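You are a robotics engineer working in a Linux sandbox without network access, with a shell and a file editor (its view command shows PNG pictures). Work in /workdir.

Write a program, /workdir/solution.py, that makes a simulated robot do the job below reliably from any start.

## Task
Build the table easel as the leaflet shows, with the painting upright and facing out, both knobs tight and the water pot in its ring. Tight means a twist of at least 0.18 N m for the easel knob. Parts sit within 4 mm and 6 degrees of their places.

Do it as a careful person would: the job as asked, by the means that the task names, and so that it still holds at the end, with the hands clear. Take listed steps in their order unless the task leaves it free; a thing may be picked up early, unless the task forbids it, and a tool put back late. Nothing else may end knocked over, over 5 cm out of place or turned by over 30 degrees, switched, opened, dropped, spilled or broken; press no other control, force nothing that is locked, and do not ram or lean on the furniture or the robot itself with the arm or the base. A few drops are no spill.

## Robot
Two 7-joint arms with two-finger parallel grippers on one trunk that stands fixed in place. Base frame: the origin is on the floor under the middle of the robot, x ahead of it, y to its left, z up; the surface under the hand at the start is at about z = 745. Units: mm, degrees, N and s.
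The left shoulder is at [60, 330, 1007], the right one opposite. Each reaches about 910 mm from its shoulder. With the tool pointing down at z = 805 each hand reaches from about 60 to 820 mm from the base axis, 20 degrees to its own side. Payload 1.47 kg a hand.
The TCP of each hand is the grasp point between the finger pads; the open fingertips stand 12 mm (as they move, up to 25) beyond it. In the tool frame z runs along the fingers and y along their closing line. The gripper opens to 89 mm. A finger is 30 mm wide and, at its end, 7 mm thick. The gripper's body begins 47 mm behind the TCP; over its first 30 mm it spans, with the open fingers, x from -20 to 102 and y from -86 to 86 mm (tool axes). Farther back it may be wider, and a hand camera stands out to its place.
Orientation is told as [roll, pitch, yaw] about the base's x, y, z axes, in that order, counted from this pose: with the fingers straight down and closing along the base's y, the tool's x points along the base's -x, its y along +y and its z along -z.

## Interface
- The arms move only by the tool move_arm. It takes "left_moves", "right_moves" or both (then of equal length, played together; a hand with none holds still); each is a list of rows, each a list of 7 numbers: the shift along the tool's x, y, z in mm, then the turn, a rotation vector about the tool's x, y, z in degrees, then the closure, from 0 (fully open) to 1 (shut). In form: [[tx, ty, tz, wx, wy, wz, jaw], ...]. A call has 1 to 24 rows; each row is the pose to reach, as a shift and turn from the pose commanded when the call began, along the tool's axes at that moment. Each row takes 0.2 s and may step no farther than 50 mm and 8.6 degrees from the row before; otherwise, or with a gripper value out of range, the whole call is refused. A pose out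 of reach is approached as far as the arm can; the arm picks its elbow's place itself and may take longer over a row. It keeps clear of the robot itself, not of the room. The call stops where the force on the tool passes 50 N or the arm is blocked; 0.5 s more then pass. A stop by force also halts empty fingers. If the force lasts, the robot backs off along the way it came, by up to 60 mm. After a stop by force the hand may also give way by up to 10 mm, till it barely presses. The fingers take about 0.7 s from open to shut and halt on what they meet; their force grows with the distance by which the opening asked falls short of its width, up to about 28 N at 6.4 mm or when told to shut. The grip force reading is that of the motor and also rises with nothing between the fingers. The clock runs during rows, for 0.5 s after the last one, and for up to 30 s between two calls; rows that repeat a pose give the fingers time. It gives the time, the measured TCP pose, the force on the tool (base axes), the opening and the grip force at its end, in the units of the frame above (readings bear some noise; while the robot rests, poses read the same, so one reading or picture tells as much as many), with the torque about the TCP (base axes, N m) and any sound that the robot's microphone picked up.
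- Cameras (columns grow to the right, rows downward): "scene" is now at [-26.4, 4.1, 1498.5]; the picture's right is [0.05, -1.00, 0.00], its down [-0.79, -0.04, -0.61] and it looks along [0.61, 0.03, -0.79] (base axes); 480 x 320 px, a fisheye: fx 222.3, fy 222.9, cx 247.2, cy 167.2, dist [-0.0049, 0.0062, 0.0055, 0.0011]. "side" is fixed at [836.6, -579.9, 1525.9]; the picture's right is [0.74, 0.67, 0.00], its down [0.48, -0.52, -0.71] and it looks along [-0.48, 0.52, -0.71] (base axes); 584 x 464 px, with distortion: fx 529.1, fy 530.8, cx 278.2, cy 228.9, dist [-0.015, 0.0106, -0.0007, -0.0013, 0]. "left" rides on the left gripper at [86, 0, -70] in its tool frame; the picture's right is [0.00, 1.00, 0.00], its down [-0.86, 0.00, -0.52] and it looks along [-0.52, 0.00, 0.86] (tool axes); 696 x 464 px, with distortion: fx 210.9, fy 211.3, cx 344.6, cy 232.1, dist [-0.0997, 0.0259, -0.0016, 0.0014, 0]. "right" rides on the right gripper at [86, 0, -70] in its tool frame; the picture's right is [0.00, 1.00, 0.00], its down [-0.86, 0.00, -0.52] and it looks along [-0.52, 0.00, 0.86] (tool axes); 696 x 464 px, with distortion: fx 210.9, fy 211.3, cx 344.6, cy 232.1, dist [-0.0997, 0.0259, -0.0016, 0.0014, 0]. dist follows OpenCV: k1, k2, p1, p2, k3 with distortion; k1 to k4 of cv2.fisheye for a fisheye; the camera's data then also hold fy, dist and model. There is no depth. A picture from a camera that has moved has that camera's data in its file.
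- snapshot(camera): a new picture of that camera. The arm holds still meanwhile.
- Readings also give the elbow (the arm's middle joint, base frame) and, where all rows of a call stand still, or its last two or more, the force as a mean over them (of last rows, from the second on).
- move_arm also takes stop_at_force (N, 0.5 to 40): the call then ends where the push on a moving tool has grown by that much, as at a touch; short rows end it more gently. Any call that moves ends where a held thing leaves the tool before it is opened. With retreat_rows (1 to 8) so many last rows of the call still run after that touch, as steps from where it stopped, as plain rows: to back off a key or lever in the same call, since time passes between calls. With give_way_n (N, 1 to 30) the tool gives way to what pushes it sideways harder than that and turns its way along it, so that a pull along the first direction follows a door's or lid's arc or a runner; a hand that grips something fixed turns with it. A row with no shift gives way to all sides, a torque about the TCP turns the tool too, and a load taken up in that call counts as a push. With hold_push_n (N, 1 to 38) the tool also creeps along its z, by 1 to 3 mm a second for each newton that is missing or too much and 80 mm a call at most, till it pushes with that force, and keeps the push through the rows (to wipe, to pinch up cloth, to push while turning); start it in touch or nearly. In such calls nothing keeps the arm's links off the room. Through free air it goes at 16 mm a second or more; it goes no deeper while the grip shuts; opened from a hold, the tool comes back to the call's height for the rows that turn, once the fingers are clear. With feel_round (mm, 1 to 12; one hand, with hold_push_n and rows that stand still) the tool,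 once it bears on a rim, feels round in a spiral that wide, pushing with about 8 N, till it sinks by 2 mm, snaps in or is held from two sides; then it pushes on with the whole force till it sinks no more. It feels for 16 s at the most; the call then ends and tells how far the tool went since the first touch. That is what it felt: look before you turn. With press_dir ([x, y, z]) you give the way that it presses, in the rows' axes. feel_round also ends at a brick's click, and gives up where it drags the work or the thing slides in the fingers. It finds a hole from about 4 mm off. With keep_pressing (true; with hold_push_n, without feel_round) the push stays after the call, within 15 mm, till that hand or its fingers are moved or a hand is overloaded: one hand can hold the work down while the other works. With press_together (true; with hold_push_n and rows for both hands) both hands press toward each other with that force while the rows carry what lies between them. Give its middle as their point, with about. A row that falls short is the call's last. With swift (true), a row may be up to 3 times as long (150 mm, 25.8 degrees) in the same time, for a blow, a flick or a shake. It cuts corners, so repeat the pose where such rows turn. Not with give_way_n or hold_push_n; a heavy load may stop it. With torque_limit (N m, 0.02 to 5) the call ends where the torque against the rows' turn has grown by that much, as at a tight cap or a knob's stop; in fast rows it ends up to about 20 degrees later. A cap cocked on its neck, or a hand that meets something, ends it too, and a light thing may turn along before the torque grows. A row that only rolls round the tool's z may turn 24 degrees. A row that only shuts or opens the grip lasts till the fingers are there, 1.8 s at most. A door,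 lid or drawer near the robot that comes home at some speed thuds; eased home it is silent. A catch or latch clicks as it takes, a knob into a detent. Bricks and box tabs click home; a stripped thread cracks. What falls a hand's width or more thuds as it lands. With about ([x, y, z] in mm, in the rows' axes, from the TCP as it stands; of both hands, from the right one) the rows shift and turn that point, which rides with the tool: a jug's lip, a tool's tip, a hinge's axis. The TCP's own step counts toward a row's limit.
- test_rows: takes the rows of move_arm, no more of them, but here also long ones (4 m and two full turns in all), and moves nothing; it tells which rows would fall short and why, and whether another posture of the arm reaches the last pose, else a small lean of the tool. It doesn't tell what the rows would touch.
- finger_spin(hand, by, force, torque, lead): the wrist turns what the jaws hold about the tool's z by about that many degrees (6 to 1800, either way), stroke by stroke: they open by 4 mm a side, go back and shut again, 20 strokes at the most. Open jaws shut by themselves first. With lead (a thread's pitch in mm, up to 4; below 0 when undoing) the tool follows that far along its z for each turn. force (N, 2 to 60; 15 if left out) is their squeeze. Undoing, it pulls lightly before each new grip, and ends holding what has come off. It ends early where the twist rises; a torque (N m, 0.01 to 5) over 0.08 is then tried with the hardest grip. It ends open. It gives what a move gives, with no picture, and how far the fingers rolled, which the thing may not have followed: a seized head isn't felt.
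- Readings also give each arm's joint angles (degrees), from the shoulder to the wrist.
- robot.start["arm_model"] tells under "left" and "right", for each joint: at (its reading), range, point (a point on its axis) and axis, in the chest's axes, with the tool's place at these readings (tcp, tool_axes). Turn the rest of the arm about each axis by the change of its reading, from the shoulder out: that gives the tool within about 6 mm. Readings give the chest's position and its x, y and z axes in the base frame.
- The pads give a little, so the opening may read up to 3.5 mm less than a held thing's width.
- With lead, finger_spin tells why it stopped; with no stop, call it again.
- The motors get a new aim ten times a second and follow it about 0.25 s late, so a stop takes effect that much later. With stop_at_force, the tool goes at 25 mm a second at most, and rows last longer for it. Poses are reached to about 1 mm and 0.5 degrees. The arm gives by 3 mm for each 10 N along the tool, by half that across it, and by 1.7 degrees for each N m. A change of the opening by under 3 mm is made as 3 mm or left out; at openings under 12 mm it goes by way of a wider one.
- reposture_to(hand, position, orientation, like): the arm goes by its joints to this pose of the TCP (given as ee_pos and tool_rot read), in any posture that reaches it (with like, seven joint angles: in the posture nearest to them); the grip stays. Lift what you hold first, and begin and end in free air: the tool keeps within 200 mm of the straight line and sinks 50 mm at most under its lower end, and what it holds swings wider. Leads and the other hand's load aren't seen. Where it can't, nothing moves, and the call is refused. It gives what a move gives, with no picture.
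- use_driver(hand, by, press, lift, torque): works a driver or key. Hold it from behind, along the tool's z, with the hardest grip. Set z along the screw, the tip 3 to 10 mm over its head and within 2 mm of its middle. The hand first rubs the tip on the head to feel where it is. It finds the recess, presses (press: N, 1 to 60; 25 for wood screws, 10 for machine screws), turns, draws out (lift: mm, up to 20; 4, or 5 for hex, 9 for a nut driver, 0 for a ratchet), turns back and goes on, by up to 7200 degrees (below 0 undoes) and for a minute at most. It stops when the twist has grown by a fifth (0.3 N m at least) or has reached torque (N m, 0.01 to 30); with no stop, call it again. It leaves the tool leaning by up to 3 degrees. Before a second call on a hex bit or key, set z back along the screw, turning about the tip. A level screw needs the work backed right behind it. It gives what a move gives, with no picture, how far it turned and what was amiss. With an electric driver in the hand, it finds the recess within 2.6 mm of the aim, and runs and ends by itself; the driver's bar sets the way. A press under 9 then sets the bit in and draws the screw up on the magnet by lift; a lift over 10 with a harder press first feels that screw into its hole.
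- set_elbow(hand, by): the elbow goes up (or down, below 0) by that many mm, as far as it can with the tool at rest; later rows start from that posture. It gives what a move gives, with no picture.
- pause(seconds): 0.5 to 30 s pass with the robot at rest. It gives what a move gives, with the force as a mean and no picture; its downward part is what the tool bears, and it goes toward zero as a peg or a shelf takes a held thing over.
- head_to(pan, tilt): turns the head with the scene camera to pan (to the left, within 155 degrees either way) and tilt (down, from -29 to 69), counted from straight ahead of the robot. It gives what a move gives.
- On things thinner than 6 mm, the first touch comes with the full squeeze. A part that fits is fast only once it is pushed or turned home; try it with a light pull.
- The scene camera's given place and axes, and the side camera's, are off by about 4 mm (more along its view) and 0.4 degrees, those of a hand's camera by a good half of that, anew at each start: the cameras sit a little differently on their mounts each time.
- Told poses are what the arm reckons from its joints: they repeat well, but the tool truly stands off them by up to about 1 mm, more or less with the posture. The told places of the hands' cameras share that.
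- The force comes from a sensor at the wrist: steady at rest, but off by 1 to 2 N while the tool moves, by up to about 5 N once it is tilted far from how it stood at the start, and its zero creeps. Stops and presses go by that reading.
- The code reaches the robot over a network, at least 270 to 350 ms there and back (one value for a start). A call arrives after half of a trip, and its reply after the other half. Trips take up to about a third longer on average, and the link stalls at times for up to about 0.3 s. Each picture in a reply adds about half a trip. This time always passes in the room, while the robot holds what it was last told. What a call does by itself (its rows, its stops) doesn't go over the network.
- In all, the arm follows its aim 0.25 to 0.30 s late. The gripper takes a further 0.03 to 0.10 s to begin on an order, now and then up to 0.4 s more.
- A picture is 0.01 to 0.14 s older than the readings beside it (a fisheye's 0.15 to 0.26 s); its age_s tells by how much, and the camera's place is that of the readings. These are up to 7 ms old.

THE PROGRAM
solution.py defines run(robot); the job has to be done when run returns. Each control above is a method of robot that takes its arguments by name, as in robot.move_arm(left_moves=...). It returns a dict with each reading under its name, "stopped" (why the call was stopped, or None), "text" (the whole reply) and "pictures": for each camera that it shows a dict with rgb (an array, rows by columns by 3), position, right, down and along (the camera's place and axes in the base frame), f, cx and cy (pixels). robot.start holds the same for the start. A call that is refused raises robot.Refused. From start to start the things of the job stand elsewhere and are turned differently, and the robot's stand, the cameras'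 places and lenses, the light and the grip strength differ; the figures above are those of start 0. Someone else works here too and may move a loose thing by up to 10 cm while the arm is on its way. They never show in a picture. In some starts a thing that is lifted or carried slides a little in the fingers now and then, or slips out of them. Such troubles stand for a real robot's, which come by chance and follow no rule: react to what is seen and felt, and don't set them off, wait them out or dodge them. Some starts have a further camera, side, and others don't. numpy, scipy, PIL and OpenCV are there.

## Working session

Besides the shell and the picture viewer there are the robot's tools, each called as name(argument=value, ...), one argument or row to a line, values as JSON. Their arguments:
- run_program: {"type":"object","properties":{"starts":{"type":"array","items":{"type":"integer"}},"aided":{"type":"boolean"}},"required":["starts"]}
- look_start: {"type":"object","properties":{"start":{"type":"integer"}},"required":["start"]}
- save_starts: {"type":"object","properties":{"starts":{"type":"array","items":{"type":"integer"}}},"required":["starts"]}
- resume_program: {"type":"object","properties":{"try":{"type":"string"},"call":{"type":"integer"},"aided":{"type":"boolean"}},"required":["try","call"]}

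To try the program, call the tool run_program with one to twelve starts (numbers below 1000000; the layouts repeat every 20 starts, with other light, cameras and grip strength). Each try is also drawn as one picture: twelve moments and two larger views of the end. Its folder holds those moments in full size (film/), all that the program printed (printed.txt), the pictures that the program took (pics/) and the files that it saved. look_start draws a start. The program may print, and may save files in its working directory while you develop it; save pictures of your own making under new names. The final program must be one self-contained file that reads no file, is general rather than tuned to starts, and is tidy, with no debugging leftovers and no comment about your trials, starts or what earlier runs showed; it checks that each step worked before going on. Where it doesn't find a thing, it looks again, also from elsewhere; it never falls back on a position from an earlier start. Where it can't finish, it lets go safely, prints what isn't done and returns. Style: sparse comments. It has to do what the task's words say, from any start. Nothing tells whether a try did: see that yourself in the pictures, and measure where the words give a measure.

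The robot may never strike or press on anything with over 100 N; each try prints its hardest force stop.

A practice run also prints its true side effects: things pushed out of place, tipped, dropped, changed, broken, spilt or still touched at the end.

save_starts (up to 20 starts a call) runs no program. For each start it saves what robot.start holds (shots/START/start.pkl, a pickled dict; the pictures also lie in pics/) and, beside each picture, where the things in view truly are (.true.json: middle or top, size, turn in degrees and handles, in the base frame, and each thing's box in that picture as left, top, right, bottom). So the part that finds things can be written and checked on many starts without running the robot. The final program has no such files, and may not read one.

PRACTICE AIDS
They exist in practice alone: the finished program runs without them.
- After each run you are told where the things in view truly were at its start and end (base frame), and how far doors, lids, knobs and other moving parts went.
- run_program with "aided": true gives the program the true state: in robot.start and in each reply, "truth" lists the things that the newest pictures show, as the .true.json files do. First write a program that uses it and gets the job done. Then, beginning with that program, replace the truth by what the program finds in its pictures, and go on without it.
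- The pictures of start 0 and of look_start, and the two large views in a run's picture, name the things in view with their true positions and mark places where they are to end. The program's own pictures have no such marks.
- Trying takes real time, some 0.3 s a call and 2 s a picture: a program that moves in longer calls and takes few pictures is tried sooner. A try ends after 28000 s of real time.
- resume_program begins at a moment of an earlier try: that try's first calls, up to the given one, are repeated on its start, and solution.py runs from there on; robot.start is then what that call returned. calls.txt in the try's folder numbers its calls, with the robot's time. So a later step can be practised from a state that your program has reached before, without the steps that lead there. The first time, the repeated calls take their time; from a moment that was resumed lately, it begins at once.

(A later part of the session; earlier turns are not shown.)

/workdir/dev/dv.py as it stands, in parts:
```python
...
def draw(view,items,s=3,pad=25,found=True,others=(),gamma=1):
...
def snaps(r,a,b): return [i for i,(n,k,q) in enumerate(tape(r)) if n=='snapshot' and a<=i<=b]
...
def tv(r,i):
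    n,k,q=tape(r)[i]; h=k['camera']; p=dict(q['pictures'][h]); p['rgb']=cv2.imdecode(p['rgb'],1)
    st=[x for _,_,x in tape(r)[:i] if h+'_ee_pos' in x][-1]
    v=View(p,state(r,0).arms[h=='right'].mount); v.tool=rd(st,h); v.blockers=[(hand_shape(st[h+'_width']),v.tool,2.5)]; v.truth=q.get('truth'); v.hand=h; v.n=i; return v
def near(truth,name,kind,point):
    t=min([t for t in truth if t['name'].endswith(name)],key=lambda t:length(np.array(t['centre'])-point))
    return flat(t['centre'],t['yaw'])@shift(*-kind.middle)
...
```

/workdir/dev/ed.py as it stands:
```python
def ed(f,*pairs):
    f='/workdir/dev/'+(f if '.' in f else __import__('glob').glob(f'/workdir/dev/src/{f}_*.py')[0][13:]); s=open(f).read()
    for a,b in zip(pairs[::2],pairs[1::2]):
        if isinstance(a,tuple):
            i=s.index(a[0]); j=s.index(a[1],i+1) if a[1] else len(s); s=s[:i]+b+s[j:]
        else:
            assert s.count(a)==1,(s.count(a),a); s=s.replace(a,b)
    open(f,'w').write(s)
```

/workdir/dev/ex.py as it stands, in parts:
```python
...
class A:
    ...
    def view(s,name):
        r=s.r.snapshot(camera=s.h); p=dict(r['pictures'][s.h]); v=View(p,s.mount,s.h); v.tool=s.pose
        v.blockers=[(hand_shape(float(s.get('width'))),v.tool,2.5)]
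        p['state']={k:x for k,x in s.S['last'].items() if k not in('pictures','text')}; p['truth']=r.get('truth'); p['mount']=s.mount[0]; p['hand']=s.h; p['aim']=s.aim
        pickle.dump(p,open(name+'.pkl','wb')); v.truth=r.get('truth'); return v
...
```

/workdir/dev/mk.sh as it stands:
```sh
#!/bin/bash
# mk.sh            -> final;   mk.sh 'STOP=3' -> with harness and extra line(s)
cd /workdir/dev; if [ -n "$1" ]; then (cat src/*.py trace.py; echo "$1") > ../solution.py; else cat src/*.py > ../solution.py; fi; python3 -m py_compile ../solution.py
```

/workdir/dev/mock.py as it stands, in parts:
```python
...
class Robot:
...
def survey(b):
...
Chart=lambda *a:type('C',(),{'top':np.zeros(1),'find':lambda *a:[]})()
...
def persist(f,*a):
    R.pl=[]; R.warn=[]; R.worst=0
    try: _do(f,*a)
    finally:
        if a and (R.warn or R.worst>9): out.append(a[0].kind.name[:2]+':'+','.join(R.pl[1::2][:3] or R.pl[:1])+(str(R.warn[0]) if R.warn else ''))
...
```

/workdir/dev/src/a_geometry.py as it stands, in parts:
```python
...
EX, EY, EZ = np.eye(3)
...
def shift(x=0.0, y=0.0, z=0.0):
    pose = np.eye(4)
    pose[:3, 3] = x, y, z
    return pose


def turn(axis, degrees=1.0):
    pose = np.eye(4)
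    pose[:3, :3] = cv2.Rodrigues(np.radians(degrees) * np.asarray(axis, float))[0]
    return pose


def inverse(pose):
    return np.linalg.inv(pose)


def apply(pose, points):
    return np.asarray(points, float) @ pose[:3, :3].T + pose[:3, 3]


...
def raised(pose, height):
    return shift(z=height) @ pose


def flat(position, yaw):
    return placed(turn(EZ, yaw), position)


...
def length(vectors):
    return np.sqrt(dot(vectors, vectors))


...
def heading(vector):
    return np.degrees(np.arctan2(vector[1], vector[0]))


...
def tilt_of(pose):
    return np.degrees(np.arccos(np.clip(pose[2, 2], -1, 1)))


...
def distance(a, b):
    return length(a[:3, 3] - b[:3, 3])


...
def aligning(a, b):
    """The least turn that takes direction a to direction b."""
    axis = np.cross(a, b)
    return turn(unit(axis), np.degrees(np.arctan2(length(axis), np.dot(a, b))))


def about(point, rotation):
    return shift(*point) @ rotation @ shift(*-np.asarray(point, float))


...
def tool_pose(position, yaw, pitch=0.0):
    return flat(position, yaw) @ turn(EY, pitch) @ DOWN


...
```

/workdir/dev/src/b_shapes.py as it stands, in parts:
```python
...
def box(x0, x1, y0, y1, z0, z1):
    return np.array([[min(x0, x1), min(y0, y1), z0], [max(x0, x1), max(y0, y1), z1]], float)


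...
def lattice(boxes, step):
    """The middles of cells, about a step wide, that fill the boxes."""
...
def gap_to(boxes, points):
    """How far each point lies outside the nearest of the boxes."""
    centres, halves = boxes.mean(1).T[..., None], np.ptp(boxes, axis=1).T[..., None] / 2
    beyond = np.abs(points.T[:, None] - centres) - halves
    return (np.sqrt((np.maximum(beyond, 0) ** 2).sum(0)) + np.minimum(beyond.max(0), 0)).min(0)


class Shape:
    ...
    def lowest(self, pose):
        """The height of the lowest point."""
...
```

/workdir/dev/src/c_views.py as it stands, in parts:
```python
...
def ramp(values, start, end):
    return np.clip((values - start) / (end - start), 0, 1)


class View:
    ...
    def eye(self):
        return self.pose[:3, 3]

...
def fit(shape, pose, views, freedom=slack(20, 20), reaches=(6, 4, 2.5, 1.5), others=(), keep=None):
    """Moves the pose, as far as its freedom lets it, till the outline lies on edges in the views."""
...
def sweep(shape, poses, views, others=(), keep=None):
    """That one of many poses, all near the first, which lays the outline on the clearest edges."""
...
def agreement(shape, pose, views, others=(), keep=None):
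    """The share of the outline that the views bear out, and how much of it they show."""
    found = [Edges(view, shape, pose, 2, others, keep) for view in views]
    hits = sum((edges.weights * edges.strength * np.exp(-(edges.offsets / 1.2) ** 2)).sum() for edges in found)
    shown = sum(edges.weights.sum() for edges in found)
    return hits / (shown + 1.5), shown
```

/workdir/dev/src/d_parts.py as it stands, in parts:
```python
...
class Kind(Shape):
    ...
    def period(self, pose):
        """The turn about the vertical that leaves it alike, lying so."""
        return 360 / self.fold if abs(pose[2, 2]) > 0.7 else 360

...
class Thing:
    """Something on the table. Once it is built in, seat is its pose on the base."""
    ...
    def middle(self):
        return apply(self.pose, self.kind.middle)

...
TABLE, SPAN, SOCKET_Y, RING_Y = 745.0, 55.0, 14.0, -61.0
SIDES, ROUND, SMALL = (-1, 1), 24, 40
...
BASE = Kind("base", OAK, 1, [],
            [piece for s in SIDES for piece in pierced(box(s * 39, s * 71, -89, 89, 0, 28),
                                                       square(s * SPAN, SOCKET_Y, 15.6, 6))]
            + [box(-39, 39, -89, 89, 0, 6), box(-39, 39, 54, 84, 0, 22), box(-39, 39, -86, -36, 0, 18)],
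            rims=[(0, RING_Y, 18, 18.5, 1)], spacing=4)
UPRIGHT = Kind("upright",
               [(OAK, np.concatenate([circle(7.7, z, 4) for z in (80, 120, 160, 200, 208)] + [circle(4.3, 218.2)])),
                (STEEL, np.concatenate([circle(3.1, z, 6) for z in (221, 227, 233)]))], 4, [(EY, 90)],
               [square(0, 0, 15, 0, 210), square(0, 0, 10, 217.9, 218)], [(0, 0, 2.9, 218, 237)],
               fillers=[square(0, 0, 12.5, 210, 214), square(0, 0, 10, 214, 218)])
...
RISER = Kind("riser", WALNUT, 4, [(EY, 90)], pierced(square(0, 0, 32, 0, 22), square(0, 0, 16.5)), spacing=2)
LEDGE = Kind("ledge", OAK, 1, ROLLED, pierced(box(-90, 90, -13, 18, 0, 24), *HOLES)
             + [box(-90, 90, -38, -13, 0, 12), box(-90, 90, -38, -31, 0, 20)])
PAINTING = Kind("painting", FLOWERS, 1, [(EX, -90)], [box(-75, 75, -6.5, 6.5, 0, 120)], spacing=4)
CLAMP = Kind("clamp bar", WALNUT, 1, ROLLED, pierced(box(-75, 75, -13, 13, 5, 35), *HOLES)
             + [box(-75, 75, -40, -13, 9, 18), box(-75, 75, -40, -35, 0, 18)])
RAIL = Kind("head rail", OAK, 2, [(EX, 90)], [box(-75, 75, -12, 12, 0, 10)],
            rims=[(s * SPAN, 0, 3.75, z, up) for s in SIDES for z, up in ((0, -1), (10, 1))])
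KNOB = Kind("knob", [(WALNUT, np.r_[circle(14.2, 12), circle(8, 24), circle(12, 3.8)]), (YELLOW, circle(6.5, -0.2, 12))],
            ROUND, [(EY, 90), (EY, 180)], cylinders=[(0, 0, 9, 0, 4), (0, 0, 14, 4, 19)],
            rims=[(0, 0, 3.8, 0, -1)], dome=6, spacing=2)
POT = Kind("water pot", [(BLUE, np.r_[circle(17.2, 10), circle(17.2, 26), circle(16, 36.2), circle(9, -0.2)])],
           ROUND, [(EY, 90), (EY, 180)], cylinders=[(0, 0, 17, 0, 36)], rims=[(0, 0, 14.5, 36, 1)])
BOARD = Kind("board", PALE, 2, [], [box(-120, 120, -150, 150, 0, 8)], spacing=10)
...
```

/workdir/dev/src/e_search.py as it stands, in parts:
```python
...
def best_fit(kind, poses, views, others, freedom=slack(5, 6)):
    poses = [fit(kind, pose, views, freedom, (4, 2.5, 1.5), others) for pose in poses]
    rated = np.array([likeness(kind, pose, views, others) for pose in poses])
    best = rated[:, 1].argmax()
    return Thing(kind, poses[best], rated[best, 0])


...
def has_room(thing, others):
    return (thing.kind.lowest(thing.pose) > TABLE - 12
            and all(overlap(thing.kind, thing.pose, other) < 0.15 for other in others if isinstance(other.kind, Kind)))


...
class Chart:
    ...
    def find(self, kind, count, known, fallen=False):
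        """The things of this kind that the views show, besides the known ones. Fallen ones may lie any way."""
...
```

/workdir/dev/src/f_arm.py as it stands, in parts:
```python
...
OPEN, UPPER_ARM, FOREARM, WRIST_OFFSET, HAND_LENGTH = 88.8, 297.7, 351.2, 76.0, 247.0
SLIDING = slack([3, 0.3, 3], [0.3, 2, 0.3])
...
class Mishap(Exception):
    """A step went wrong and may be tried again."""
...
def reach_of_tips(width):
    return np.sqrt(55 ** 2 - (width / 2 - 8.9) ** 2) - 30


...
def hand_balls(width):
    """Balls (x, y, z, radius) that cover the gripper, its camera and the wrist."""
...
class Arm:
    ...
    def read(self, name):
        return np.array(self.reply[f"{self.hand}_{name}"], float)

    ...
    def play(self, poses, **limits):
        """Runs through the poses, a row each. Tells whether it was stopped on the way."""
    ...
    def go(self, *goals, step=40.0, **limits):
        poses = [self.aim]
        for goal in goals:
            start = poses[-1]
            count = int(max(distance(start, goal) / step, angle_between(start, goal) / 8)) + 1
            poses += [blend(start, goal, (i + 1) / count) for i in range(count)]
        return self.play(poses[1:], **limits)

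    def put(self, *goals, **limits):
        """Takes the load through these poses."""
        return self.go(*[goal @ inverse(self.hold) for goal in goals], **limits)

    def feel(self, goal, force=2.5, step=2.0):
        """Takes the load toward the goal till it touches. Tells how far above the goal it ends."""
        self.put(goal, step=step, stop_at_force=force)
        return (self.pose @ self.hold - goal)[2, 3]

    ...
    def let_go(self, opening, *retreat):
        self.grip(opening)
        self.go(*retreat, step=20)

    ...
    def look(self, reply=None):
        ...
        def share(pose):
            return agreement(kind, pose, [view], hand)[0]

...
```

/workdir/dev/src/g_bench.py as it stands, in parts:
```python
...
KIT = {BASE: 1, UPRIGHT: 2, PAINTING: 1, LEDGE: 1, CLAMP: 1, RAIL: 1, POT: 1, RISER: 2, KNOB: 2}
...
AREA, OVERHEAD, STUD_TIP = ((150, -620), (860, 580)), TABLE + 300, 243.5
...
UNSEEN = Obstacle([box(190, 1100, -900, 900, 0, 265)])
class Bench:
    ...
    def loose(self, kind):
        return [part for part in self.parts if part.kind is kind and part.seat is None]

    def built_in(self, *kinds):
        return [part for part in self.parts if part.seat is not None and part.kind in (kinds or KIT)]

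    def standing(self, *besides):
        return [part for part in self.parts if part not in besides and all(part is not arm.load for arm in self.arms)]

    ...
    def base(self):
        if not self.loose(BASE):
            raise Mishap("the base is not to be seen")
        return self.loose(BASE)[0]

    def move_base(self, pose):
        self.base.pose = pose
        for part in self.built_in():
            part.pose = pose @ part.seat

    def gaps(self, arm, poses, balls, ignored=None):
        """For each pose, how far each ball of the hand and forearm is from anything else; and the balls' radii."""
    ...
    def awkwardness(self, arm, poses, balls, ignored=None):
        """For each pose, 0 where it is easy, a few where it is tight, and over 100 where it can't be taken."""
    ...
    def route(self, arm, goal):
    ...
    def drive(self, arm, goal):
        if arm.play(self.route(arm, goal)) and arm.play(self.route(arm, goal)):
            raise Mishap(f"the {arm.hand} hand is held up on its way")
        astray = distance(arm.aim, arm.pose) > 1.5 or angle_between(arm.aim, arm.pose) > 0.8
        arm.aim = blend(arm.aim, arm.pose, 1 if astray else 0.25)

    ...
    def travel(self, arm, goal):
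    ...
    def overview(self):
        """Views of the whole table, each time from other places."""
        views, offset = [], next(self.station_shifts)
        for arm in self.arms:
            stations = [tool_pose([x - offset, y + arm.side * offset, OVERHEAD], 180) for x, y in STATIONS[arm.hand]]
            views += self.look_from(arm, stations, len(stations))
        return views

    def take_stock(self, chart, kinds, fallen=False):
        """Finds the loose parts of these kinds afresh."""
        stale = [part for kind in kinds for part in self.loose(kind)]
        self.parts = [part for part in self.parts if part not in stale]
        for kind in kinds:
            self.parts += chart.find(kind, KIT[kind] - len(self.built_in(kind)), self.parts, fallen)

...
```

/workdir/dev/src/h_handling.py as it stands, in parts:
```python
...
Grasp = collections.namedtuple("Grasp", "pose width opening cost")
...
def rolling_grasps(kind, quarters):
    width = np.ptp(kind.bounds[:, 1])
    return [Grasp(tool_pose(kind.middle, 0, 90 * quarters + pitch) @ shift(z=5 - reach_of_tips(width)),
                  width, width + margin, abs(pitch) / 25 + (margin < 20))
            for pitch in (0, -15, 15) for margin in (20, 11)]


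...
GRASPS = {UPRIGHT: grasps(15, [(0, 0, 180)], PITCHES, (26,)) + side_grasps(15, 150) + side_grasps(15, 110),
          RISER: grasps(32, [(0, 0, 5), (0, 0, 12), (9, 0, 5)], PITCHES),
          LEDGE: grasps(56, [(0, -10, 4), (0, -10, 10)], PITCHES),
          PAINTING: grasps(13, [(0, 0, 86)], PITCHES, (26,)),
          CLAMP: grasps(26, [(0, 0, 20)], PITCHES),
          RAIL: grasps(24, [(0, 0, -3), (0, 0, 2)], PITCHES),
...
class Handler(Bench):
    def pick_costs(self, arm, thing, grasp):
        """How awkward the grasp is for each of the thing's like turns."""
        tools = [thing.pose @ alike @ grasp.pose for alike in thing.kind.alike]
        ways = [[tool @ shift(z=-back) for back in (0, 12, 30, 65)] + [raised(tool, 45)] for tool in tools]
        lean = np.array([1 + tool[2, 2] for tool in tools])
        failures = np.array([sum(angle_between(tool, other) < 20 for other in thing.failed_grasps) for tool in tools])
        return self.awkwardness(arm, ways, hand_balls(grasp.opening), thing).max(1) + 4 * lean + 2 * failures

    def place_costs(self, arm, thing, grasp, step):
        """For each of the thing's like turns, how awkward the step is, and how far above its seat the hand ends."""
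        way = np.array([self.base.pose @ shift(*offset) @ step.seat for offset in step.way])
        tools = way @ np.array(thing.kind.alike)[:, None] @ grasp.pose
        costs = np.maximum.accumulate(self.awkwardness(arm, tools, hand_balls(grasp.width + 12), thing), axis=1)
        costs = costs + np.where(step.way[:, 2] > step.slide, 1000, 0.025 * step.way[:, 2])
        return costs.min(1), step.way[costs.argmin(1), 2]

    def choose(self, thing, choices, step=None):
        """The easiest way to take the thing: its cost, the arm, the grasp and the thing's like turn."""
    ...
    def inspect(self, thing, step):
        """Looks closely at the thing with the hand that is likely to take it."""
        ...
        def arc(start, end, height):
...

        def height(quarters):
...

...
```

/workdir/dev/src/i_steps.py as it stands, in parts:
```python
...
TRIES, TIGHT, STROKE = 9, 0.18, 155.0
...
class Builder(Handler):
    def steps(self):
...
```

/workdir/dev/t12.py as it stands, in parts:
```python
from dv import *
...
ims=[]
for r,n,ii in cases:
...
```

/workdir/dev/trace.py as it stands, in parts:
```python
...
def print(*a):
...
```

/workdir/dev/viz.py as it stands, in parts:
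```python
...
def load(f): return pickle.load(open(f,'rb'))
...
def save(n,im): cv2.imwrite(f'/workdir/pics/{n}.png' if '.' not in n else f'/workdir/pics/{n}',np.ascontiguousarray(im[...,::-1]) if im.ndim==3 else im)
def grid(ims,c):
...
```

View /workdir/pics/ov.png

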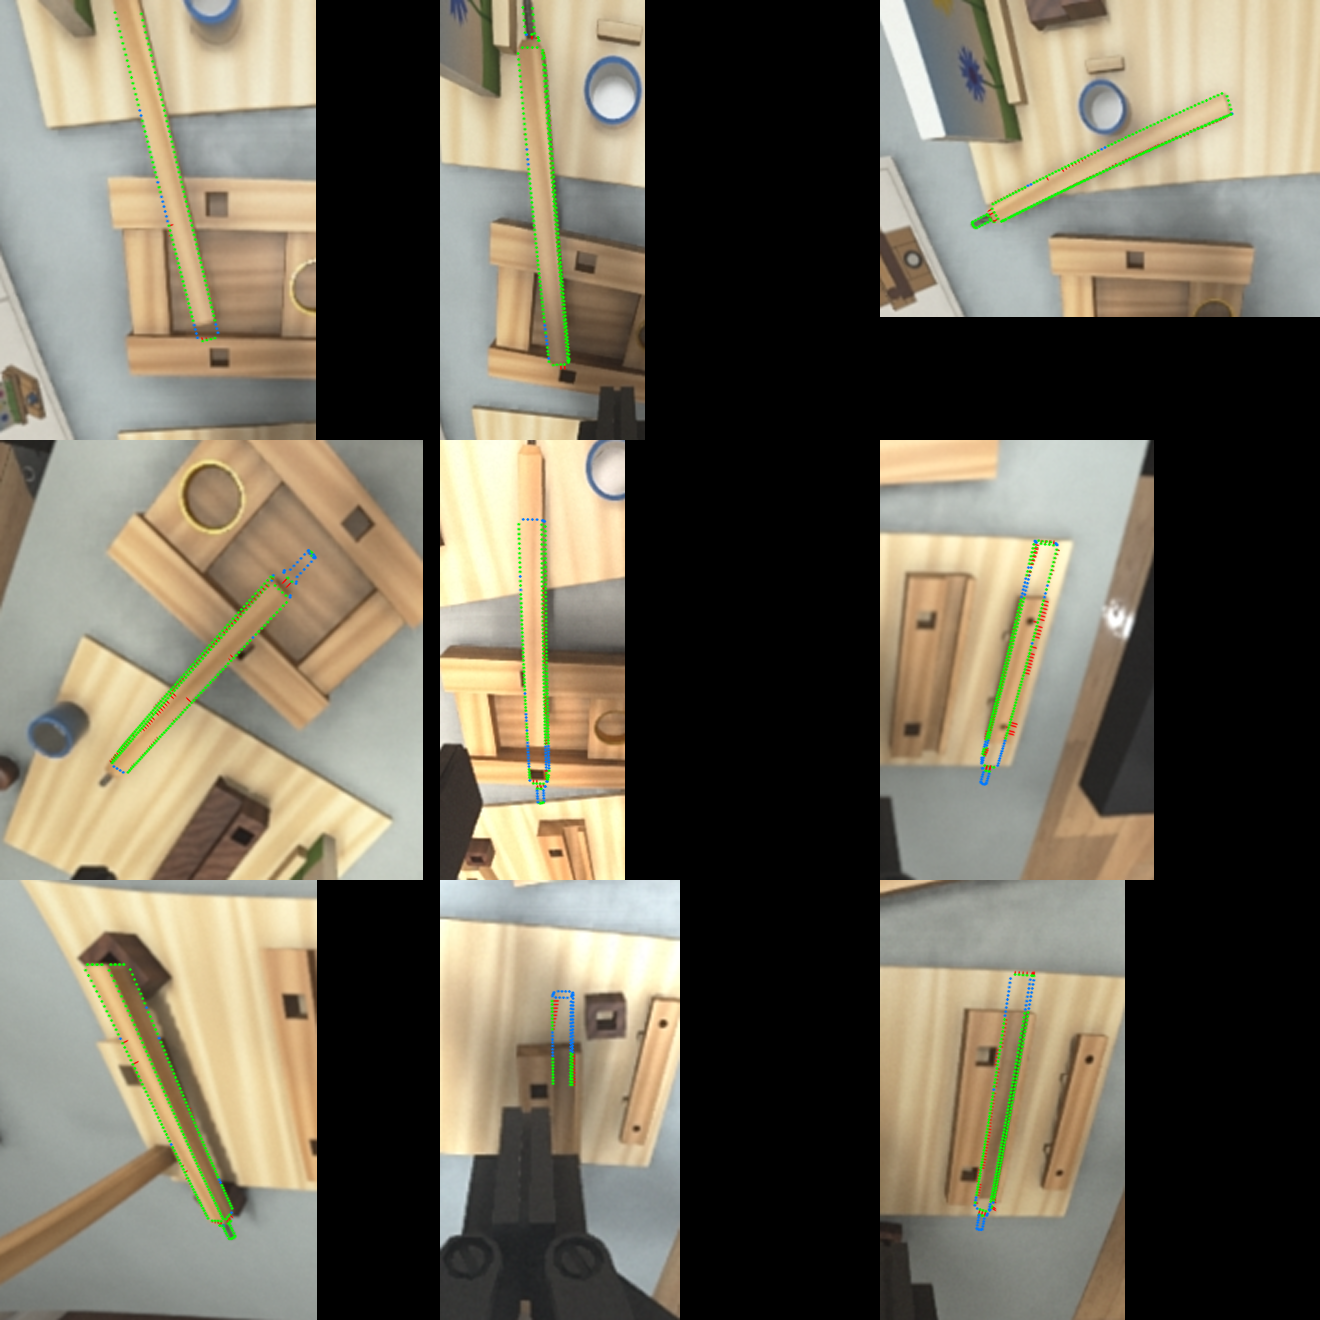

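```bash
cd /workdir/dev; cat > t.py <<'E'
from ed import ed
ed('e', '''    share, shown = agreement(kind, pose, views, others)
''', '''    share, shown = agreement(kind, pose, views, others)
    if kind is UPRIGHT and tilt_of(pose) > 30:
        share *= 0.5 + 0.5 * ramp(agreement(kind, pose, views, others, at_ends)[0], 0.2, 0.6)
''',
'''def likeness(''', '''def at_ends(points):
    """The foot and the stud are all that tells a lying upright from other long edges."""
    return np.abs(points[:, 2] - 105) > 104


def likeness(''',
'''        nudges += [shift(*far * side * axis) for far in (16, 24, 32) if lever < kind.radius / 2]
''', '',
('    leaps = [shift(*depth', '    for _ in range(4):'), '''    starts = [shift(*depth * sight) @ thing.pose for depth in (0, -20, -10, 10, 20)]
    vertical = np.eye(3)[np.abs(thing.pose[2, :3]).argmax()]
    reverse = about(kind.middle, turn(vertical, kind.period(thing.pose) / 2))
    thing = best_fit(kind, starts + [thing.pose @ reverse], views, others)
''',
'''        before, thing = thing, best_fit(kind, [thing.pose @ nudge for nudge in nudges], views, others)
''', '''        starts = [thing.pose @ nudge for nudge in nudges]
        if kind is UPRIGHT and tilt_of(thing.pose) > 30:
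            starts += [sweep(kind, [pose @ shift(z=z) for z in np.arange(first, first + 40, 0.5)], views, others, at_ends)
                       for pose in (thing.pose, thing.pose @ reverse) for first in range(-100, 100, 40)]
        before, thing = thing, best_fit(kind, starts, views, others)
''')
E
python3 t.py; python3 t12.py
```

```text
20_49 (62, 64) 100 [(array([-1.45, 11.5 ,  2.18]), 100, np.float64(0.43))] 8s
20_49 (66, 68) 100 [(array([-0.33,  0.78,  1.6 ]), 101, np.float64(0.49))] 9s
20_49 (80, 82) 90 [(array([-0.85,  0.28,  0.4 ]), 91, np.float64(0.42))] 6s
20_54 (74, 76) 98 [(array([-1.04, -0.89, -3.77]), 98, np.float64(0.41))] 20s
20_54 (79, 81) 98 [(array([-0.96,  0.79,  1.92]), 98, np.float64(0.42))] 6s
20_46 (61, 63) 90 [(array([-197.54,  -34.57,    1.14]), 89, np.float64(0.2))] 10s
20_46 (65, 67) 90 [(array([ 0.5 , -0.76, -0.69]), 90, np.float64(0.75))] 6s
20_48 (60, 62) 89 [(array([-207.18,  307.62,    7.11]), 78, np.float64(0.23))] 11s
20_52 (62, 64) 90 [(array([-42.67, 220.99, 114.68]), 0, np.float64(0.27))] 9s
```

```bash
cd /workdir/dev; cat > t.py <<'E'
from dv import *
r='20_54'; print(snaps(r,48,62))
a,v=tv(r,snaps(r,48,59)[-1]),tv(r,60)
kind=UPRIGHT
p0=near(a.truth,'upright',kind,a.tool[:3,3]); hand=[a.blockers.pop()[:2]]
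p0=fit(kind,p0,[a],SLIDING,(5,3,1.5),hand); print(agreement(kind,p0,[a],hand))
before=v.pose@inverse(a.pose)@p0; hand=[v.blockers.pop()[:2]]
c=near(v.truth,'upright',kind,v.tool[:3,3]); c=apply(c,kind.middle)
res=[]
for drop in range(0,60,7):
  for pivot in (0,-6,6,-12,12,-20,20):
    s=about(v.tool[:3,3],turn(v.tool[:3,1],pivot))@raised(before,-drop)
    s=fit(kind,s,[v],1.7*SLIDING,(12,7),hand); s=fit(kind,s,[v],SLIDING,(4,2.5,1.5),hand)
    res.append((likeness(kind,s,[v],hand)[1],agreement(kind,s,[v],hand),apply(s,kind.middle)-c,tilt_of(s),s))
res.sort(key=lambda x:-x[0])
for x in res[:6]: print(x[:4])
save('ov',grid([draw(a,[(kind,p0)],3,50,others=[(hand[0][0],a.tool)]),draw(v,[(kind,res[0][4])],3,50,others=hand)],2))
E
python3 t.py
```

```text
[48, 50, 54, 60]
(np.float64(0.584211208977157), np.float64(74.09672574087625))
(np.float64(11.226308989816548), (np.float64(0.4098362584709477), np.float64(86.68812917272439)), array([-2.27, -2.37,  0.56]), np.float64(4.749626848163566))
(np.float64(11.080519626439866), (np.float64(0.4140372186386458), np.float64(86.80812685443705)), array([-2.22, -2.08,  0.19]), np.float64(4.663605720132754))
(np.float64(9.928098227686887), (np.float64(0.38879817115146414), np.float64(98.71751421087471)), array([ -4.9 , -12.74,  -1.39]), np.float64(1.8826725659909922))
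(np.float64(9.669960162270423), (np.float64(0.4191497899247704), np.float64(64.35814662596664)), array([-0.51, 10.19, 15.95]), np.float64(18.144229136083258))
(np.float64(9.583842315644704), (np.float64(0.32412658081235995), np.float64(101.71999068922271)), array([ -3.58,  -8.33, -16.49]), np.float64(2.256824045563014))
(np.float64(9.418008233983887), (np.float64(0.3855459065384657), np.float64(94.28206771687175)), array([-4.29, -9.51, -0.21]), np.float64(0.9870431621164966))
```

View /workdir/pics/ov.png

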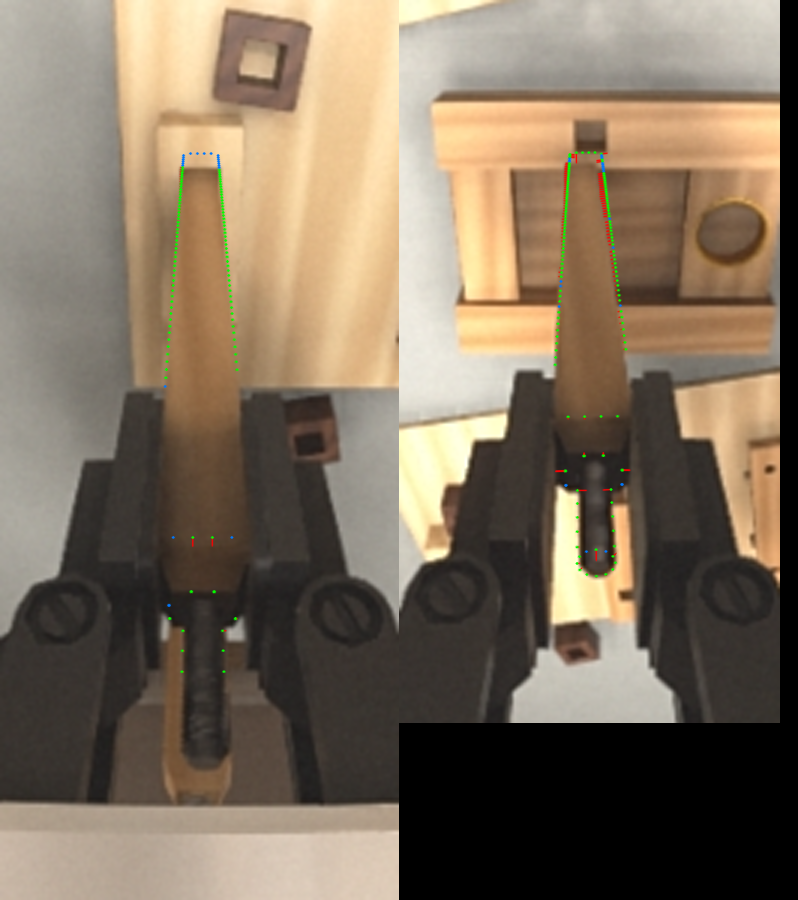

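```bash
cd /workdir/dev; cp -r src /tmp/src_020; cat > t.py <<'E'
from ed import ed
ed('f', ('        for doubt, drops, pivots in', '        self.load.pose = self.pose @ self.hold\n'),
'''        near, far = (0.82, (0, 6, 12), (0,), 1, 0.8), (0.5, range(0, 60, 7), (0, -6, 6, -12, 12, -20, 20), 2, 0.6)
        for doubt, drops, pivots, freedom, enough in (near, far):
            if share(before) < doubt * clearness:
                starts = [about(self.pose[:3, 3], turn(self.pose[:3, 1], pivot)) @ raised(before, -drop)
                          for drop in drops for pivot in pivots]
                starts = [fit(kind, start, [view], 1.7 * SLIDING, (12, 7), hand) for start in starts]
                slid = best_fit(kind, [before] + starts, [view], hand, freedom * SLIDING).pose
                if share(slid) > max(enough * clearness, share(before) + 0.1):
                    self.hold = self.hold @ inverse(before) @ slid
                    self.sighting = inverse(view.pose) @ slid, clearness
                    break
''',
'''                lost.pose = raised(lost.pose, TABLE + 8 - lost.kind.lowest(lost.pose))
''', '''                lost.pose, lost.fallen = raised(lost.pose, TABLE + 8 - lost.kind.lowest(lost.pose)), True
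''',
'''        self.load, self.hold = thing, hold
''', '''        self.load, self.hold, thing.fallen, thing.failed_grasps = thing, hold, False, []
''')
ed('d', '''        self.kind, self.pose, self.merit, self.seat, self.failed_grasps = kind, pose, merit, None, []
''', '''        self.kind, self.pose, self.merit = kind, pose, merit
        self.seat, self.fallen, self.tries, self.failed_grasps = None, False, 0, []
''', '''            self.pose = about(self.middle, aligning(axis, np.sign(axis[2]) * EZ)) @ pose
''', '''            self.pose = about(self.middle, aligning(axis, np.sign(axis[2]) * EZ)) @ pose
        self.pose = max(self.pose @ self.kind.alike, key=lambda alike: alike[2, 0])
''')
ed('g', ('    def drive(self', '        astray = '), '''    def drive(self, arm, goal):
        for last in (False, True):
            stopped = arm.play(self.route(arm, goal))
            if stopped and (length(arm.read("wrist_force")) > 9 or "force" in (arm.reply["stopped"] or "")):
                arm.go(raised(arm.aim, 40), step=5, stop_at_force=8)
                arm.look()
                raise Mishap(f"the {arm.hand} hand met something on its way")
            if not stopped:
                break
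            if last:
                raise Mishap(f"the {arm.hand} hand is held up on its way")
''',
('    def take_stock(', '    def survey('), '''    def take_stock(self, chart, kinds, fallen=False):
        """Finds what is missing of these kinds. What a close look has refuted counts for less."""
        for kind in kinds:
            self.parts = [part for part in self.parts if part.merit or part not in self.loose(kind)]
            missing = KIT[kind] - sum(part.kind is kind for part in self.parts)
            refuted = [thing for thing in self.refuted if thing.kind is kind]
            found = chart.find(kind, missing + len(refuted), self.parts, fallen)
            self.parts += sorted(found, key=lambda thing: -thing.merit * (1.5 + has_room(thing, refuted)))[:missing]

''',
'''        self.take_stock(chart, (UPRIGHT, PAINTING))
''', '''        self.parts = [self.base]
        self.take_stock(chart, (UPRIGHT, PAINTING))
''',
'''        self.fixtures += chart.cloth()
''', '''        self.fixtures += chart.cloth()
        self.spots = [spot for spot in chart.bare_spots()
                      if all(gap_to(BOARD.hull, apply(inverse(board.pose), [spot])) > 45 for board in self.boards)]
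        self.spots += [apply(board.pose, [x, y, 8]) for board in self.boards for x in range(-80, 81, 40) for y in (-62, 62)]
''',
'''        self.parts, self.boards, self.fixtures = [], [], [Thing(UNSEEN, shift(z=TABLE))]
''', '''        self.parts, self.boards, self.fixtures = [], [], [Thing(UNSEEN, shift(z=TABLE))]
        self.spots, self.refuted = [], []
''',
'''(True, least + 0.05)):''', '''(True, least + 0.05 + 0.2 * thing.fallen)):''',
'''        if not thing.merit:
''', '''        if not thing.merit:
            self.refuted.append(Thing(kind, thing.pose))
''')
ed('e', '''    def cloth(self):''', '''    def bare_spots(self):
        """Places on the table's top, well in from its edge."""
        inner = cv2.erode(self.top, np.ones((45, 45)), borderValue=0)
        return [np.r_[self.low + self.CELL * 16 * cell, self.table] for cell in np.argwhere(inner[::16, ::16])]

    def cloth(self):''',
'''            found += [thing] * bool(has_room(thing, known))
''', '''            thing.fallen = fallen
            found += [thing] * bool(has_room(thing, known))
''')
ed('h',
('def side_grasps(', 'PITCHES = '), '''def side_grasps(width, heights):
    """Grasps for a post that lies on the table."""
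    return [Grasp(tool_pose([0, 0, z], 0, pitch) @ turn(EZ, yaw) @ shift(z=beyond - reach_of_tips(width)),
                  width, width + 20, 4.0)
            for z in heights for pitch, beyond in ((50, -5), (65, -1), (80, 3)) for yaw in (0, 180)]


def lying(kind, face):
    return shift(*-apply(FACES[face], kind.middle)[:2], -kind.lowest(FACES[face])) @ FACES[face]


def best_face(kind, tool, width):
    """Of the faces on which a hand can set the thing down, the one that leaves the least to do; and how much that is."""
    balls, choices = hand_balls(width), []
    for face, rolls in enumerate((1, 0, 9, 0, 0, 0) if kind is UPRIGHT else (0, 1, 2, 1, 2, 2)):
        pose = lying(kind, face) @ tool
        too_low = (apply(pose, balls[:, :3])[:, 2] < balls[:, 3] + np.where(balls[:, 3] > 20, 22, -4)).any()
        choices.append((20 * too_low + (1 if kind.radius < SMALL else rolls) + (1 + pose[2, 2]) / 4, face))
    return min(choices)


@functools.cache
def spare_grasps(kind, face):
    """Grasps all over a thing that lies on that face, to shift it or to turn it over."""
    found, cells = [], lattice(kind.hull, 2)
    for yaw in range(0, 360, 90):
        frame = turn(EZ, yaw) @ lying(kind, face)
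        points = apply(frame, cells)
        low, high = points.min(0) - 1, points.max(0) + 1
        places = lattice([box(low[0], high[0], 0, 0, 0, high[2])], 27) if high[1] - low[1] < 60 else []
        for place, pitch in itertools.product(places, range(-75, 76, 15)):
            beyond = min(7, (place[2] - 1.5 - 15 * abs(np.sin(np.radians(pitch)))) / np.cos(np.radians(pitch)))
            tips = tool_pose(place, 0, pitch) @ shift(z=beyond)
            x, y, z = apply(inverse(tips), points).T
            held = y[(np.abs(x) < 14) & (np.abs(z + 17) < 15)]
            if beyond < -3 or not len(held) or np.ptp(held) < 7:
                continue
            width = np.ptp(held) + 2
            tool = inverse(frame) @ tips @ shift(0, (held.min() + held.max()) / 2, -reach_of_tips(width))
            balls = hand_balls(width + 20)
            if (gap_to(kind.hull, apply(tool, balls[:, :3])) > balls[:, 3] + 3).all():
                cost = 8 * best_face(kind, tool, width)[0] + length(place - (low + high) / 2) / 25
                found += [Grasp(tool, width, width + margin, cost + extra) for margin, extra in ((20, 0), (10, 1))]
    return found


FACES = [turn(EY, -90 * quarters) for quarters in range(4)] + [turn(EX, 90), turn(EX, -90)]
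''',
'side_grasps(15, 150) + side_grasps(15, 110)', 'side_grasps(15, (150, 110, 185))',
('        plans = []\n', '    def inspect('), '''        best = np.inf, self.arms[0], GRASPS[thing.kind][0], np.eye(4)
        for grasp, arm in itertools.product(sorted(choices, key=lambda grasp: grasp.cost), self.arms):
            if grasp.cost < best[0]:
                costs = self.pick_costs(arm, thing, grasp) + grasp.cost + ramp(arm.side * thing.middle[1], 0, -200)
                if step and costs.min() < min(best[0], 100):
                    costs = costs + self.place_costs(arm, thing, grasp, step)[0].min()
                if costs.min() < best[0]:
                    best = costs.min(), arm, grasp, thing.kind.alike[costs.argmin()]
        return best

    def plan(self, thing, step):
        """How to take the thing, and whether that lets the step follow at once."""
        kind, face = thing.kind, int(np.argmax([turned[2, :3] @ thing.pose[2, :3] for turned in FACES]))
        direct = self.choose(thing, GRASPS[kind] if face == 0 or kind is UPRIGHT else [], step)
        if direct[0] < 100 and len(thing.failed_grasps) < 2:
            return *direct, True
        rolling = rolling_grasps(kind, face) if face and kind.radius < SMALL else []
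        spare = self.choose(thing, rolling + spare_grasps(kind, face))
        return (*direct, True) if direct[0] < 100 <= spare[0] else (*spare, False)

''',
('        lifts = np.array([raised(arm.aim', '        def arc('), '''        self.lift(arm)
        if not ready:
            self.lay_ready(arm)

    def lift(self, arm):
        """Lifts the load clear of what is round it. If it slides instead, it is put back."""
        kind, start, hold, width = arm.load.kind, arm.aim, arm.hold, arm.read("width")
        lifts = np.array([raised(start, height + 0.4 * kind.radius) for height in range(35, 200, 20)])
        arm.go(lifts[np.argmax(self.gaps(arm, lifts, self.cover(arm))[0].min(1) > 0)], step=12)
        arm.look()
        if abs(arm.read("width") - width) > 3 or distance(hold, arm.hold) > 20:
            arm.go(start, step=3, stop_at_force=2.5)
            arm.load.fallen = True
            arm.let_go(width + 20, arm.aim @ shift(z=-50))
            raise Mishap(f"the {kind.name} slid in the fingers")

    def free_spot(self, arm, rest, sweep):
        """A frame at which there is room for the load, resting so, and for the hand in these poses."""
        tool, cover, hand = rest @ inverse(arm.hold), self.cover(arm), hand_balls(min(arm.read("width") + 30, OPEN))
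        best, least = None, 100
        for spot in self.spots:
            far = length(spot[:2] - [430, 0]) / 250 + length((spot - arm.load.middle)[:2]) / 400
            if far < least:
                frames = np.array([[flat(spot, yaw)] for yaw in range(0, 360, 30)])
                costs = (self.awkwardness(arm, frames @ [raised(tool, 12), raised(tool, 50)], cover).max(1) + far
                         + self.awkwardness(arm, frames @ [raised(pose, 6) for pose in (tool, *sweep)], hand).max(1))
                if costs.min() < least:
                    best, least = frames[costs.argmin(), 0], costs.min()
        if best is None:
            raise Mishap(f"there is no room to lay the {arm.load.kind.name} down")
        return best

    def lay_ready(self, arm):
        """Lays the load on a free spot. A small thing that lies wrong is there rolled upright between the fingertips."""
        thing, kind, width = arm.load, arm.load.kind, arm.read("width")
        face = best_face(kind, inverse(arm.hold), width)[1]
        rolls = face if kind.radius < SMALL and face < 3 and arm.hold[1, 1] > 0.9 else 0

''',
('        def height(quarters):', '        pitch = -np.degrees'), '''        def height(face):
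            return apply(lying(kind, face), kind.middle)[2]

        clear = max(16, height(0) + 1, height(1) + 1)
        around = [tool_pose((height(face) + 15) * EZ, yaw) for yaw in range(0, 360, 90)]
        spot = self.free_spot(arm, lying(kind, face), arc(-32, 58, clear)[::3] if rolls else ())
        rest = spot @ lying(kind, face)
        self.travel(arm, raised(rest, 30) @ inverse(arm.hold))
        arm.look()
        arm.put(raised(rest, 12))
        arm.feel(raised(rest, -12))
'''.replace("        around = [tool_pose((height(face) + 15) * EZ, yaw) for yaw in range(0, 360, 90)]\n",""),
'spot @ lying(quarters - rolls)', 'spot @ lying(kind, face - rolls)')
ed('i', ('        lost = [kind for kind in (BASE', '            self.move_base(self.base.pose)'), '''        lost = [kind for kind in (BASE, step.kind)
                if sum(part.merit > 0 for part in self.loose(kind)) + len(self.built_in(kind)) < KIT[kind]]
        if lost:
            self.take_stock(Chart(self.overview(), *AREA, TABLE), lost, fallen=True)
''',
'''        return min(self.loose(step.kind), key=lambda part: (not part.merit, length(part.middle - home)))
''', '''        part = min(self.loose(step.kind), key=lambda part: (part.tries // 2, length(part.middle - home)))
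        part.tries += 1
        return part
''', 'TRIES, TIGHT, STROKE = 9,', 'TRIES, TIGHT, STROKE = 14,')
E
python3 t.py; ./mk.sh; cat mock.py
```

```text
import glob,sys,pickle,time
import os; os.chdir('/workdir'); sys.path.insert(0,'/workdir'); from tr import truth
for _f in sorted(glob.glob('/workdir/dev/src/*.py')): exec(compile(open(_f).read(),_f,'exec'))
np.set_printoptions(suppress=True,linewidth=200,precision=0)
NM={'base':BASE,'upright':UPRIGHT,'painting':PAINTING,'ledge':LEDGE,'bar':CLAMP,'rail':RAIL,'block':RISER,'pot':POT,'knob':KNOB}
def alltruth(n):
    s=n%20; T=truth(s)
    for f in glob.glob(f'/workdir/runs/01[23]_start{s}/*1.pkl'): T+=pickle.load(open(f,'rb'))['truth']
    T=[dict(t) for t in {(t['name'],*t['centre']):t for t in T}.values()]
    for t in T:
        if n//20%2: t['centre']=[t['centre'][0],-t['centre'][1],t['centre'][2]]; t['yaw']=180-t.get('yaw',0)
        if n//40%2 and t['name'].endswith('base'): t['yaw']+=180
    return T
class Robot:
    Refused=ZeroDivisionError
    def __init__(s,n):
        s.n=n; s.start=pickle.load(open(f'/workdir/shots/{n%20}/start.pkl','rb')); s.st=dict(s.start); s.t=0; s.warn=[]
    def move_arm(s,**kw):
        h='left' if 'left_moves' in kw else 'right'; arm=s.b.arms[h=='right']; a=arm.pose; roll=arm.roll; prev=np.eye(4)
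        for r in kw[h+'_moves']:
            d=placed(turn(r[3:6]),r[:3]); assert distance(d,prev)<=50 and (angle_between(d,prev)<=8.6 or (angle_between(d,prev)<=24 and distance(d,prev)<1e-3)),(distance(d,prev),angle_between(d,prev)); prev=d
            p=a@d; _,ro,lim=arm.posture(p[None]); old=roll; roll+=wrap(ro[0]-roll)
            if s.t>12 and (abs(roll)>163 or lim[0,:4].max()>=1): s.warn.append((int(roll),int(lim[0].argmax())))
        s.t+=.2*len(kw[h+'_moves'])+.85
        st=s.st=dict(s.st); st[h+'_ee_pos']=p[:3,3]; st[h+'_tool_rot']=Rotation.from_matrix((p@DOWN)[:3,:3]).as_euler('xyz',degrees=True); st[h+'_joint angles']=[0]*6+[roll*arm.sense]
        st[h+'_width']=max(88.8*(1-r[6]),s.w if r[6]>.99 else 0); st['stopped']=None; return st
    def snapshot(s,camera): return s.st
    def set_elbow(s,**k): return s.st
def survey(b):
    for arm in b.arms: b.park(arm)
    b.fixtures=[]
    for t in alltruth(R.n):
        n=t['name'].split()[-1]
        if n in NM:
            k=NM[n]; p=flat(t['centre'],t['yaw'])@turn(EY,round(t['tilt']/90)*90)@shift(*-k.middle); b.parts.append(Thing(k,p,.7))
        if n=='board': b.boards.append(Thing(BOARD,flat([*t['centre'][:2],745],t['yaw'])))
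        if n=='leaflet': b.fixtures.append(Thing(LEAFLET,flat(t['centre'],t['yaw'])@shift(0,-96,-133)@turn(EX,62)))
        if n=='t-shirt': b.fixtures.append(Thing(Obstacle([box(-80,80,-90,115,0,75)]),shift(*t['centre'][:2],745)))
    b.parts+=[Thing(SLOT,p.pose) for p in b.loose(PAINTING)]
    a,c=[u.pose[:3,3] for u in b.loose(UPRIGHT)]; b.parts.append(Thing(HOLDER,flat([*(a+c)[:2]/2,753],heading(a-c)))); return True
Bench.survey=survey
fit=lambda shape,pose,*a,**k:pose; likeness=lambda *a,**k:(.7,1); agreement=lambda *a,**k:(.8,100); polish=lambda t,*a,**k:t; sweep=lambda s,p,*a:p[0]
View=lambda *a:type('V',(),{'blockers':[]})()
Chart=lambda *a:type('C',(),{'top':np.zeros(1),'find':lambda *a:[]})()
Arm.follow_load=lambda a,*b:setattr(a.load,'pose',a.pose@a.hold)
Builder.screw_on=lambda s,arm,home: arm.put(home)
Builder.press_home=lambda s,arm,home,f=0: arm.put(home)
_plan=Handler.plan; _do=persist
def plan(s,t,step):
    r=_plan(s,t,step); R.w=r[2].width; R.pl.append('%s%.0f/%d%s'%(r[1].hand[0],r[0],180-tilt_of(t.pose@r[3]@r[2].pose),'' if r[4] else '*')); R.worst=max(R.worst,r[0]+50*(not r[4])); return r
def persist(f,*a):
    R.pl=[]; R.warn=[]; R.worst=0
    try: _do(f,*a)
    finally:
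        if a and (R.warn or R.worst>9): out.append(a[0].kind.name[:2]+':'+','.join(R.pl[1::2][:3] or R.pl[:1])+(str(R.warn[0]) if R.warn else ''))
Handler.plan=plan
_init=Bench.__init__; _park=Bench.park
def init(s,r): _init(s,r); r.b=s
def park(s,a):
    try: _park(s,a)
    except Mishap: out.append('PARK'); raise
Bench.__init__=init; Bench.park=park
import builtins
def print(*a): out.append('!'+' '.join(map(str,a))[9:60])
if __name__=='__main__':
  for n in eval(sys.argv[1]):
    R=Robot(n); R.w=0; out=[]; t0=time.time()
    run(R)
    if len(out)>1: builtins.print(n,*dict.fromkeys(o for o in out if 'is built' not in o),flush=True)
```

```bash
cd /workdir/dev; cat > t.py <<'E'
from ed import ed
ed('d', '''        self.pose = max(self.pose @ self.kind.alike, key=lambda alike: alike[2, 0])
''','')
ed('h', '''        kind, face = thing.kind, int(''', '''        thing.pose = max(thing.pose @ thing.kind.alike, key=lambda pose: pose[2, 0])
        kind, face = thing.kind, int(''')
ed('mock.py', "heading(a-c)))); return True", """heading(a-c))))
    b.spots=[p for p in lattice([box(330,760,-480,480,745,745)],48) if all(gap_to(BOARD.hull,apply(inverse(o.pose),[p]))>45 for o in b.boards)]+[apply(o.pose,[x,y,8]) for o in b.boards for x in range(-80,81,40) for y in (-62,62)]
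    return True""")
E
python3 t.py; cat > mock3.py <<'E'
exec(open('/workdir/dev/mock.py').read().split("if __name__")[0])
FA={UPRIGHT:[1],RISER:[0,1],LEDGE:[0,2,4],CLAMP:[0,2,5],RAIL:[0],KNOB:[0,1,2],POT:[0,1,2]}
def setup(n):
    global R,out
    rng=np.random.default_rng(n); R=Robot(n%20); R.w=0; out=[]; b=Builder(R); b.survey(); steps=b.steps(); k=[0,1,2,3,4,6,7,8,9,10,0,1,4,6][n%14]
    for st in steps[:k]: p=b.loose(st.kind)[0]; p.seat=st.seat
    b.move_base(b.base.pose); st=steps[k]; p=b.loose(st.kind)[0]; face=int(rng.choice(FA[p.kind])); a=p.middle
    while True:
        xy=(a+(b.base.middle-a)*rng.random()+rng.normal(0,60,3))[:2]
        pose=flat([*xy,745],rng.uniform(0,360))@lying(p.kind,face)
        if any(gap_to(BOARD.hull,apply(inverse(o.pose)@pose,p.kind.points)).min()<0.1 for o in b.boards): pose=raised(pose,8)
        if xy[0]>270 and all(gap_to(o.kind.hull,apply(inverse(o.pose)@pose,p.kind.points)).min()>0.1 for o in b.standing(p)+b.fixtures): break
    p.pose=pose
    for o in b.loose(st.kind): o.tries=0 if o is p else 99
    return b,st,p,face
if __name__=='__main__':
  for n in eval(sys.argv[1]):
    t0=time.time(); b,st,p,face=setup(n); m=p.middle
    try: persist(b.attempt,st); ok='ok'
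    except Defeat: ok='FAIL'
    pl=R.pl[1::2]
    if ok!='ok' or len(pl)>[1,2,3,2,3,3][face] or any('!' in o for o in out): builtins.print(n,p.kind.name,face,m,ok,pl[:5],*dict.fromkeys(o for o in out if o[0]=='!'),'%.0fs'%(time.time()-t0),flush=True)
E
(timeout 560 python3 mock3.py 'range(0,35)' > m1.txt 2>&1 & timeout 560 python3 mock3.py 'range(35,70)' > m2.txt 2>&1; wait); cat m1.txt m2.txt
```

```text
Traceback (most recent call last):
  File "/workdir/dev/mock3.py", line 19, in <module>
    try: persist(b.attempt,st); ok='ok'
         ~~~~~~~^^^^^^^^^^^^^^
  File "<string>", line 55, in persist
  File "/workdir/dev/src/i_steps.py", line 24, in persist
    if action(*arguments):
       ~~~~~~^^^^^^^^^^^^
  File "/workdir/dev/src/i_steps.py", line 57, in attempt
    self.fetch(part, step, views)
    ~~~~~~~~~~^^^^^^^^^^^^^^^^^^^
  File "/workdir/dev/src/h_handling.py", line 154, in fetch
    arm.take(thing, inverse(grasp.pose @ shift(*(inverse(tool) @ arm.pose)[:3, 3] * [1, 0, 1])), others)
    ~~~~~~~~^^^^^^^^^^^^^^^^^^^^^^^^^^^^^^^^^^^^^^^^^^^^^^^^^^^^^^^^^^^^^^^^^^^^^^^^^^^^^^^^^^^^^^^^^^^^
  File "/workdir/dev/src/f_arm.py", line 169, in take
    self.sighting = inverse(view.pose) @ pose, agreement(thing.kind, pose, [view], others)[0]
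                            ^^^^^^^^^
AttributeError: 'V' object has no attribute 'pose'
Traceback (most recent call last):
  File "/workdir/dev/mock3.py", line 19, in <module>
    try: persist(b.attempt,st); ok='ok'
         ~~~~~~~^^^^^^^^^^^^^^
  File "<string>", line 55, in persist
  File "/workdir/dev/src/i_steps.py", line 24, in persist
    if action(*arguments):
       ~~~~~~^^^^^^^^^^^^
  File "/workdir/dev/src/i_steps.py", line 57, in attempt
    self.fetch(part, step, views)
    ~~~~~~~~~~^^^^^^^^^^^^^^^^^^^
  File "/workdir/dev/src/h_handling.py", line 154, in fetch
    arm.take(thing, inverse(grasp.pose @ shift(*(inverse(tool) @ arm.pose)[:3, 3] * [1, 0, 1])), others)
    ~~~~~~~~^^^^^^^^^^^^^^^^^^^^^^^^^^^^^^^^^^^^^^^^^^^^^^^^^^^^^^^^^^^^^^^^^^^^^^^^^^^^^^^^^^^^^^^^^^^^
  File "/workdir/dev/src/f_arm.py", line 169, in take
    self.sighting = inverse(view.pose) @ pose, agreement(thing.kind, pose, [view], others)[0]
                            ^^^^^^^^^
AttributeError: 'V' object has no attribute 'pose'
```

```bash
cd /workdir/dev; sed -i "s/{'blockers':\[\]}/{'blockers':[],'pose':np.eye(4)}/" mock.py
(timeout 560 python3 mock3.py 'range(0,35)' > m1.txt 2>&1 & timeout 560 python3 mock3.py 'range(35,70)' > m2.txt 2>&1; wait); cat m1.txt m2.txt | cut -c1-220
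```

```text
5 clamp bar 5 [ 521. -311.  780.] ok ['r10/14*', 'r10/14*', 'l3/45*', 'r0/0'] 3s
9 water pot 1 [385.  -5. 762.] ok ['l8/14*', 'r2/21*', 'r1/25'] 4s
/workdir/dev/src/f_arm.py:113: UserWarning: Gimbal lock detected. Setting third angle to zero since it is not possible to uniquely determine all angles.
  self.call(self.robot.move_arm, **{self.hand + "_moves": rows.tolist()}, **limits)
26 ledge 4 [511. 178. 781.] FAIL ['l10/30*', 'l10/30*', 'l10/30*', 'l10/30*', 'l10/30*'] 14s
40 ledge 2 [421. 269. 765.] ok ['l10/14*', 'l10/45*', 'l2/45*', 'l4/0'] 5s
60 ledge 0 [476. 181. 765.] ok ['l1/0*', 'l3/0'] 2s
61 clamp bar 2 [ 403. -148.  770.] ok ['l11/14*', 'r10/30*', 'r2/45*', 'l0/0'] 5s
```

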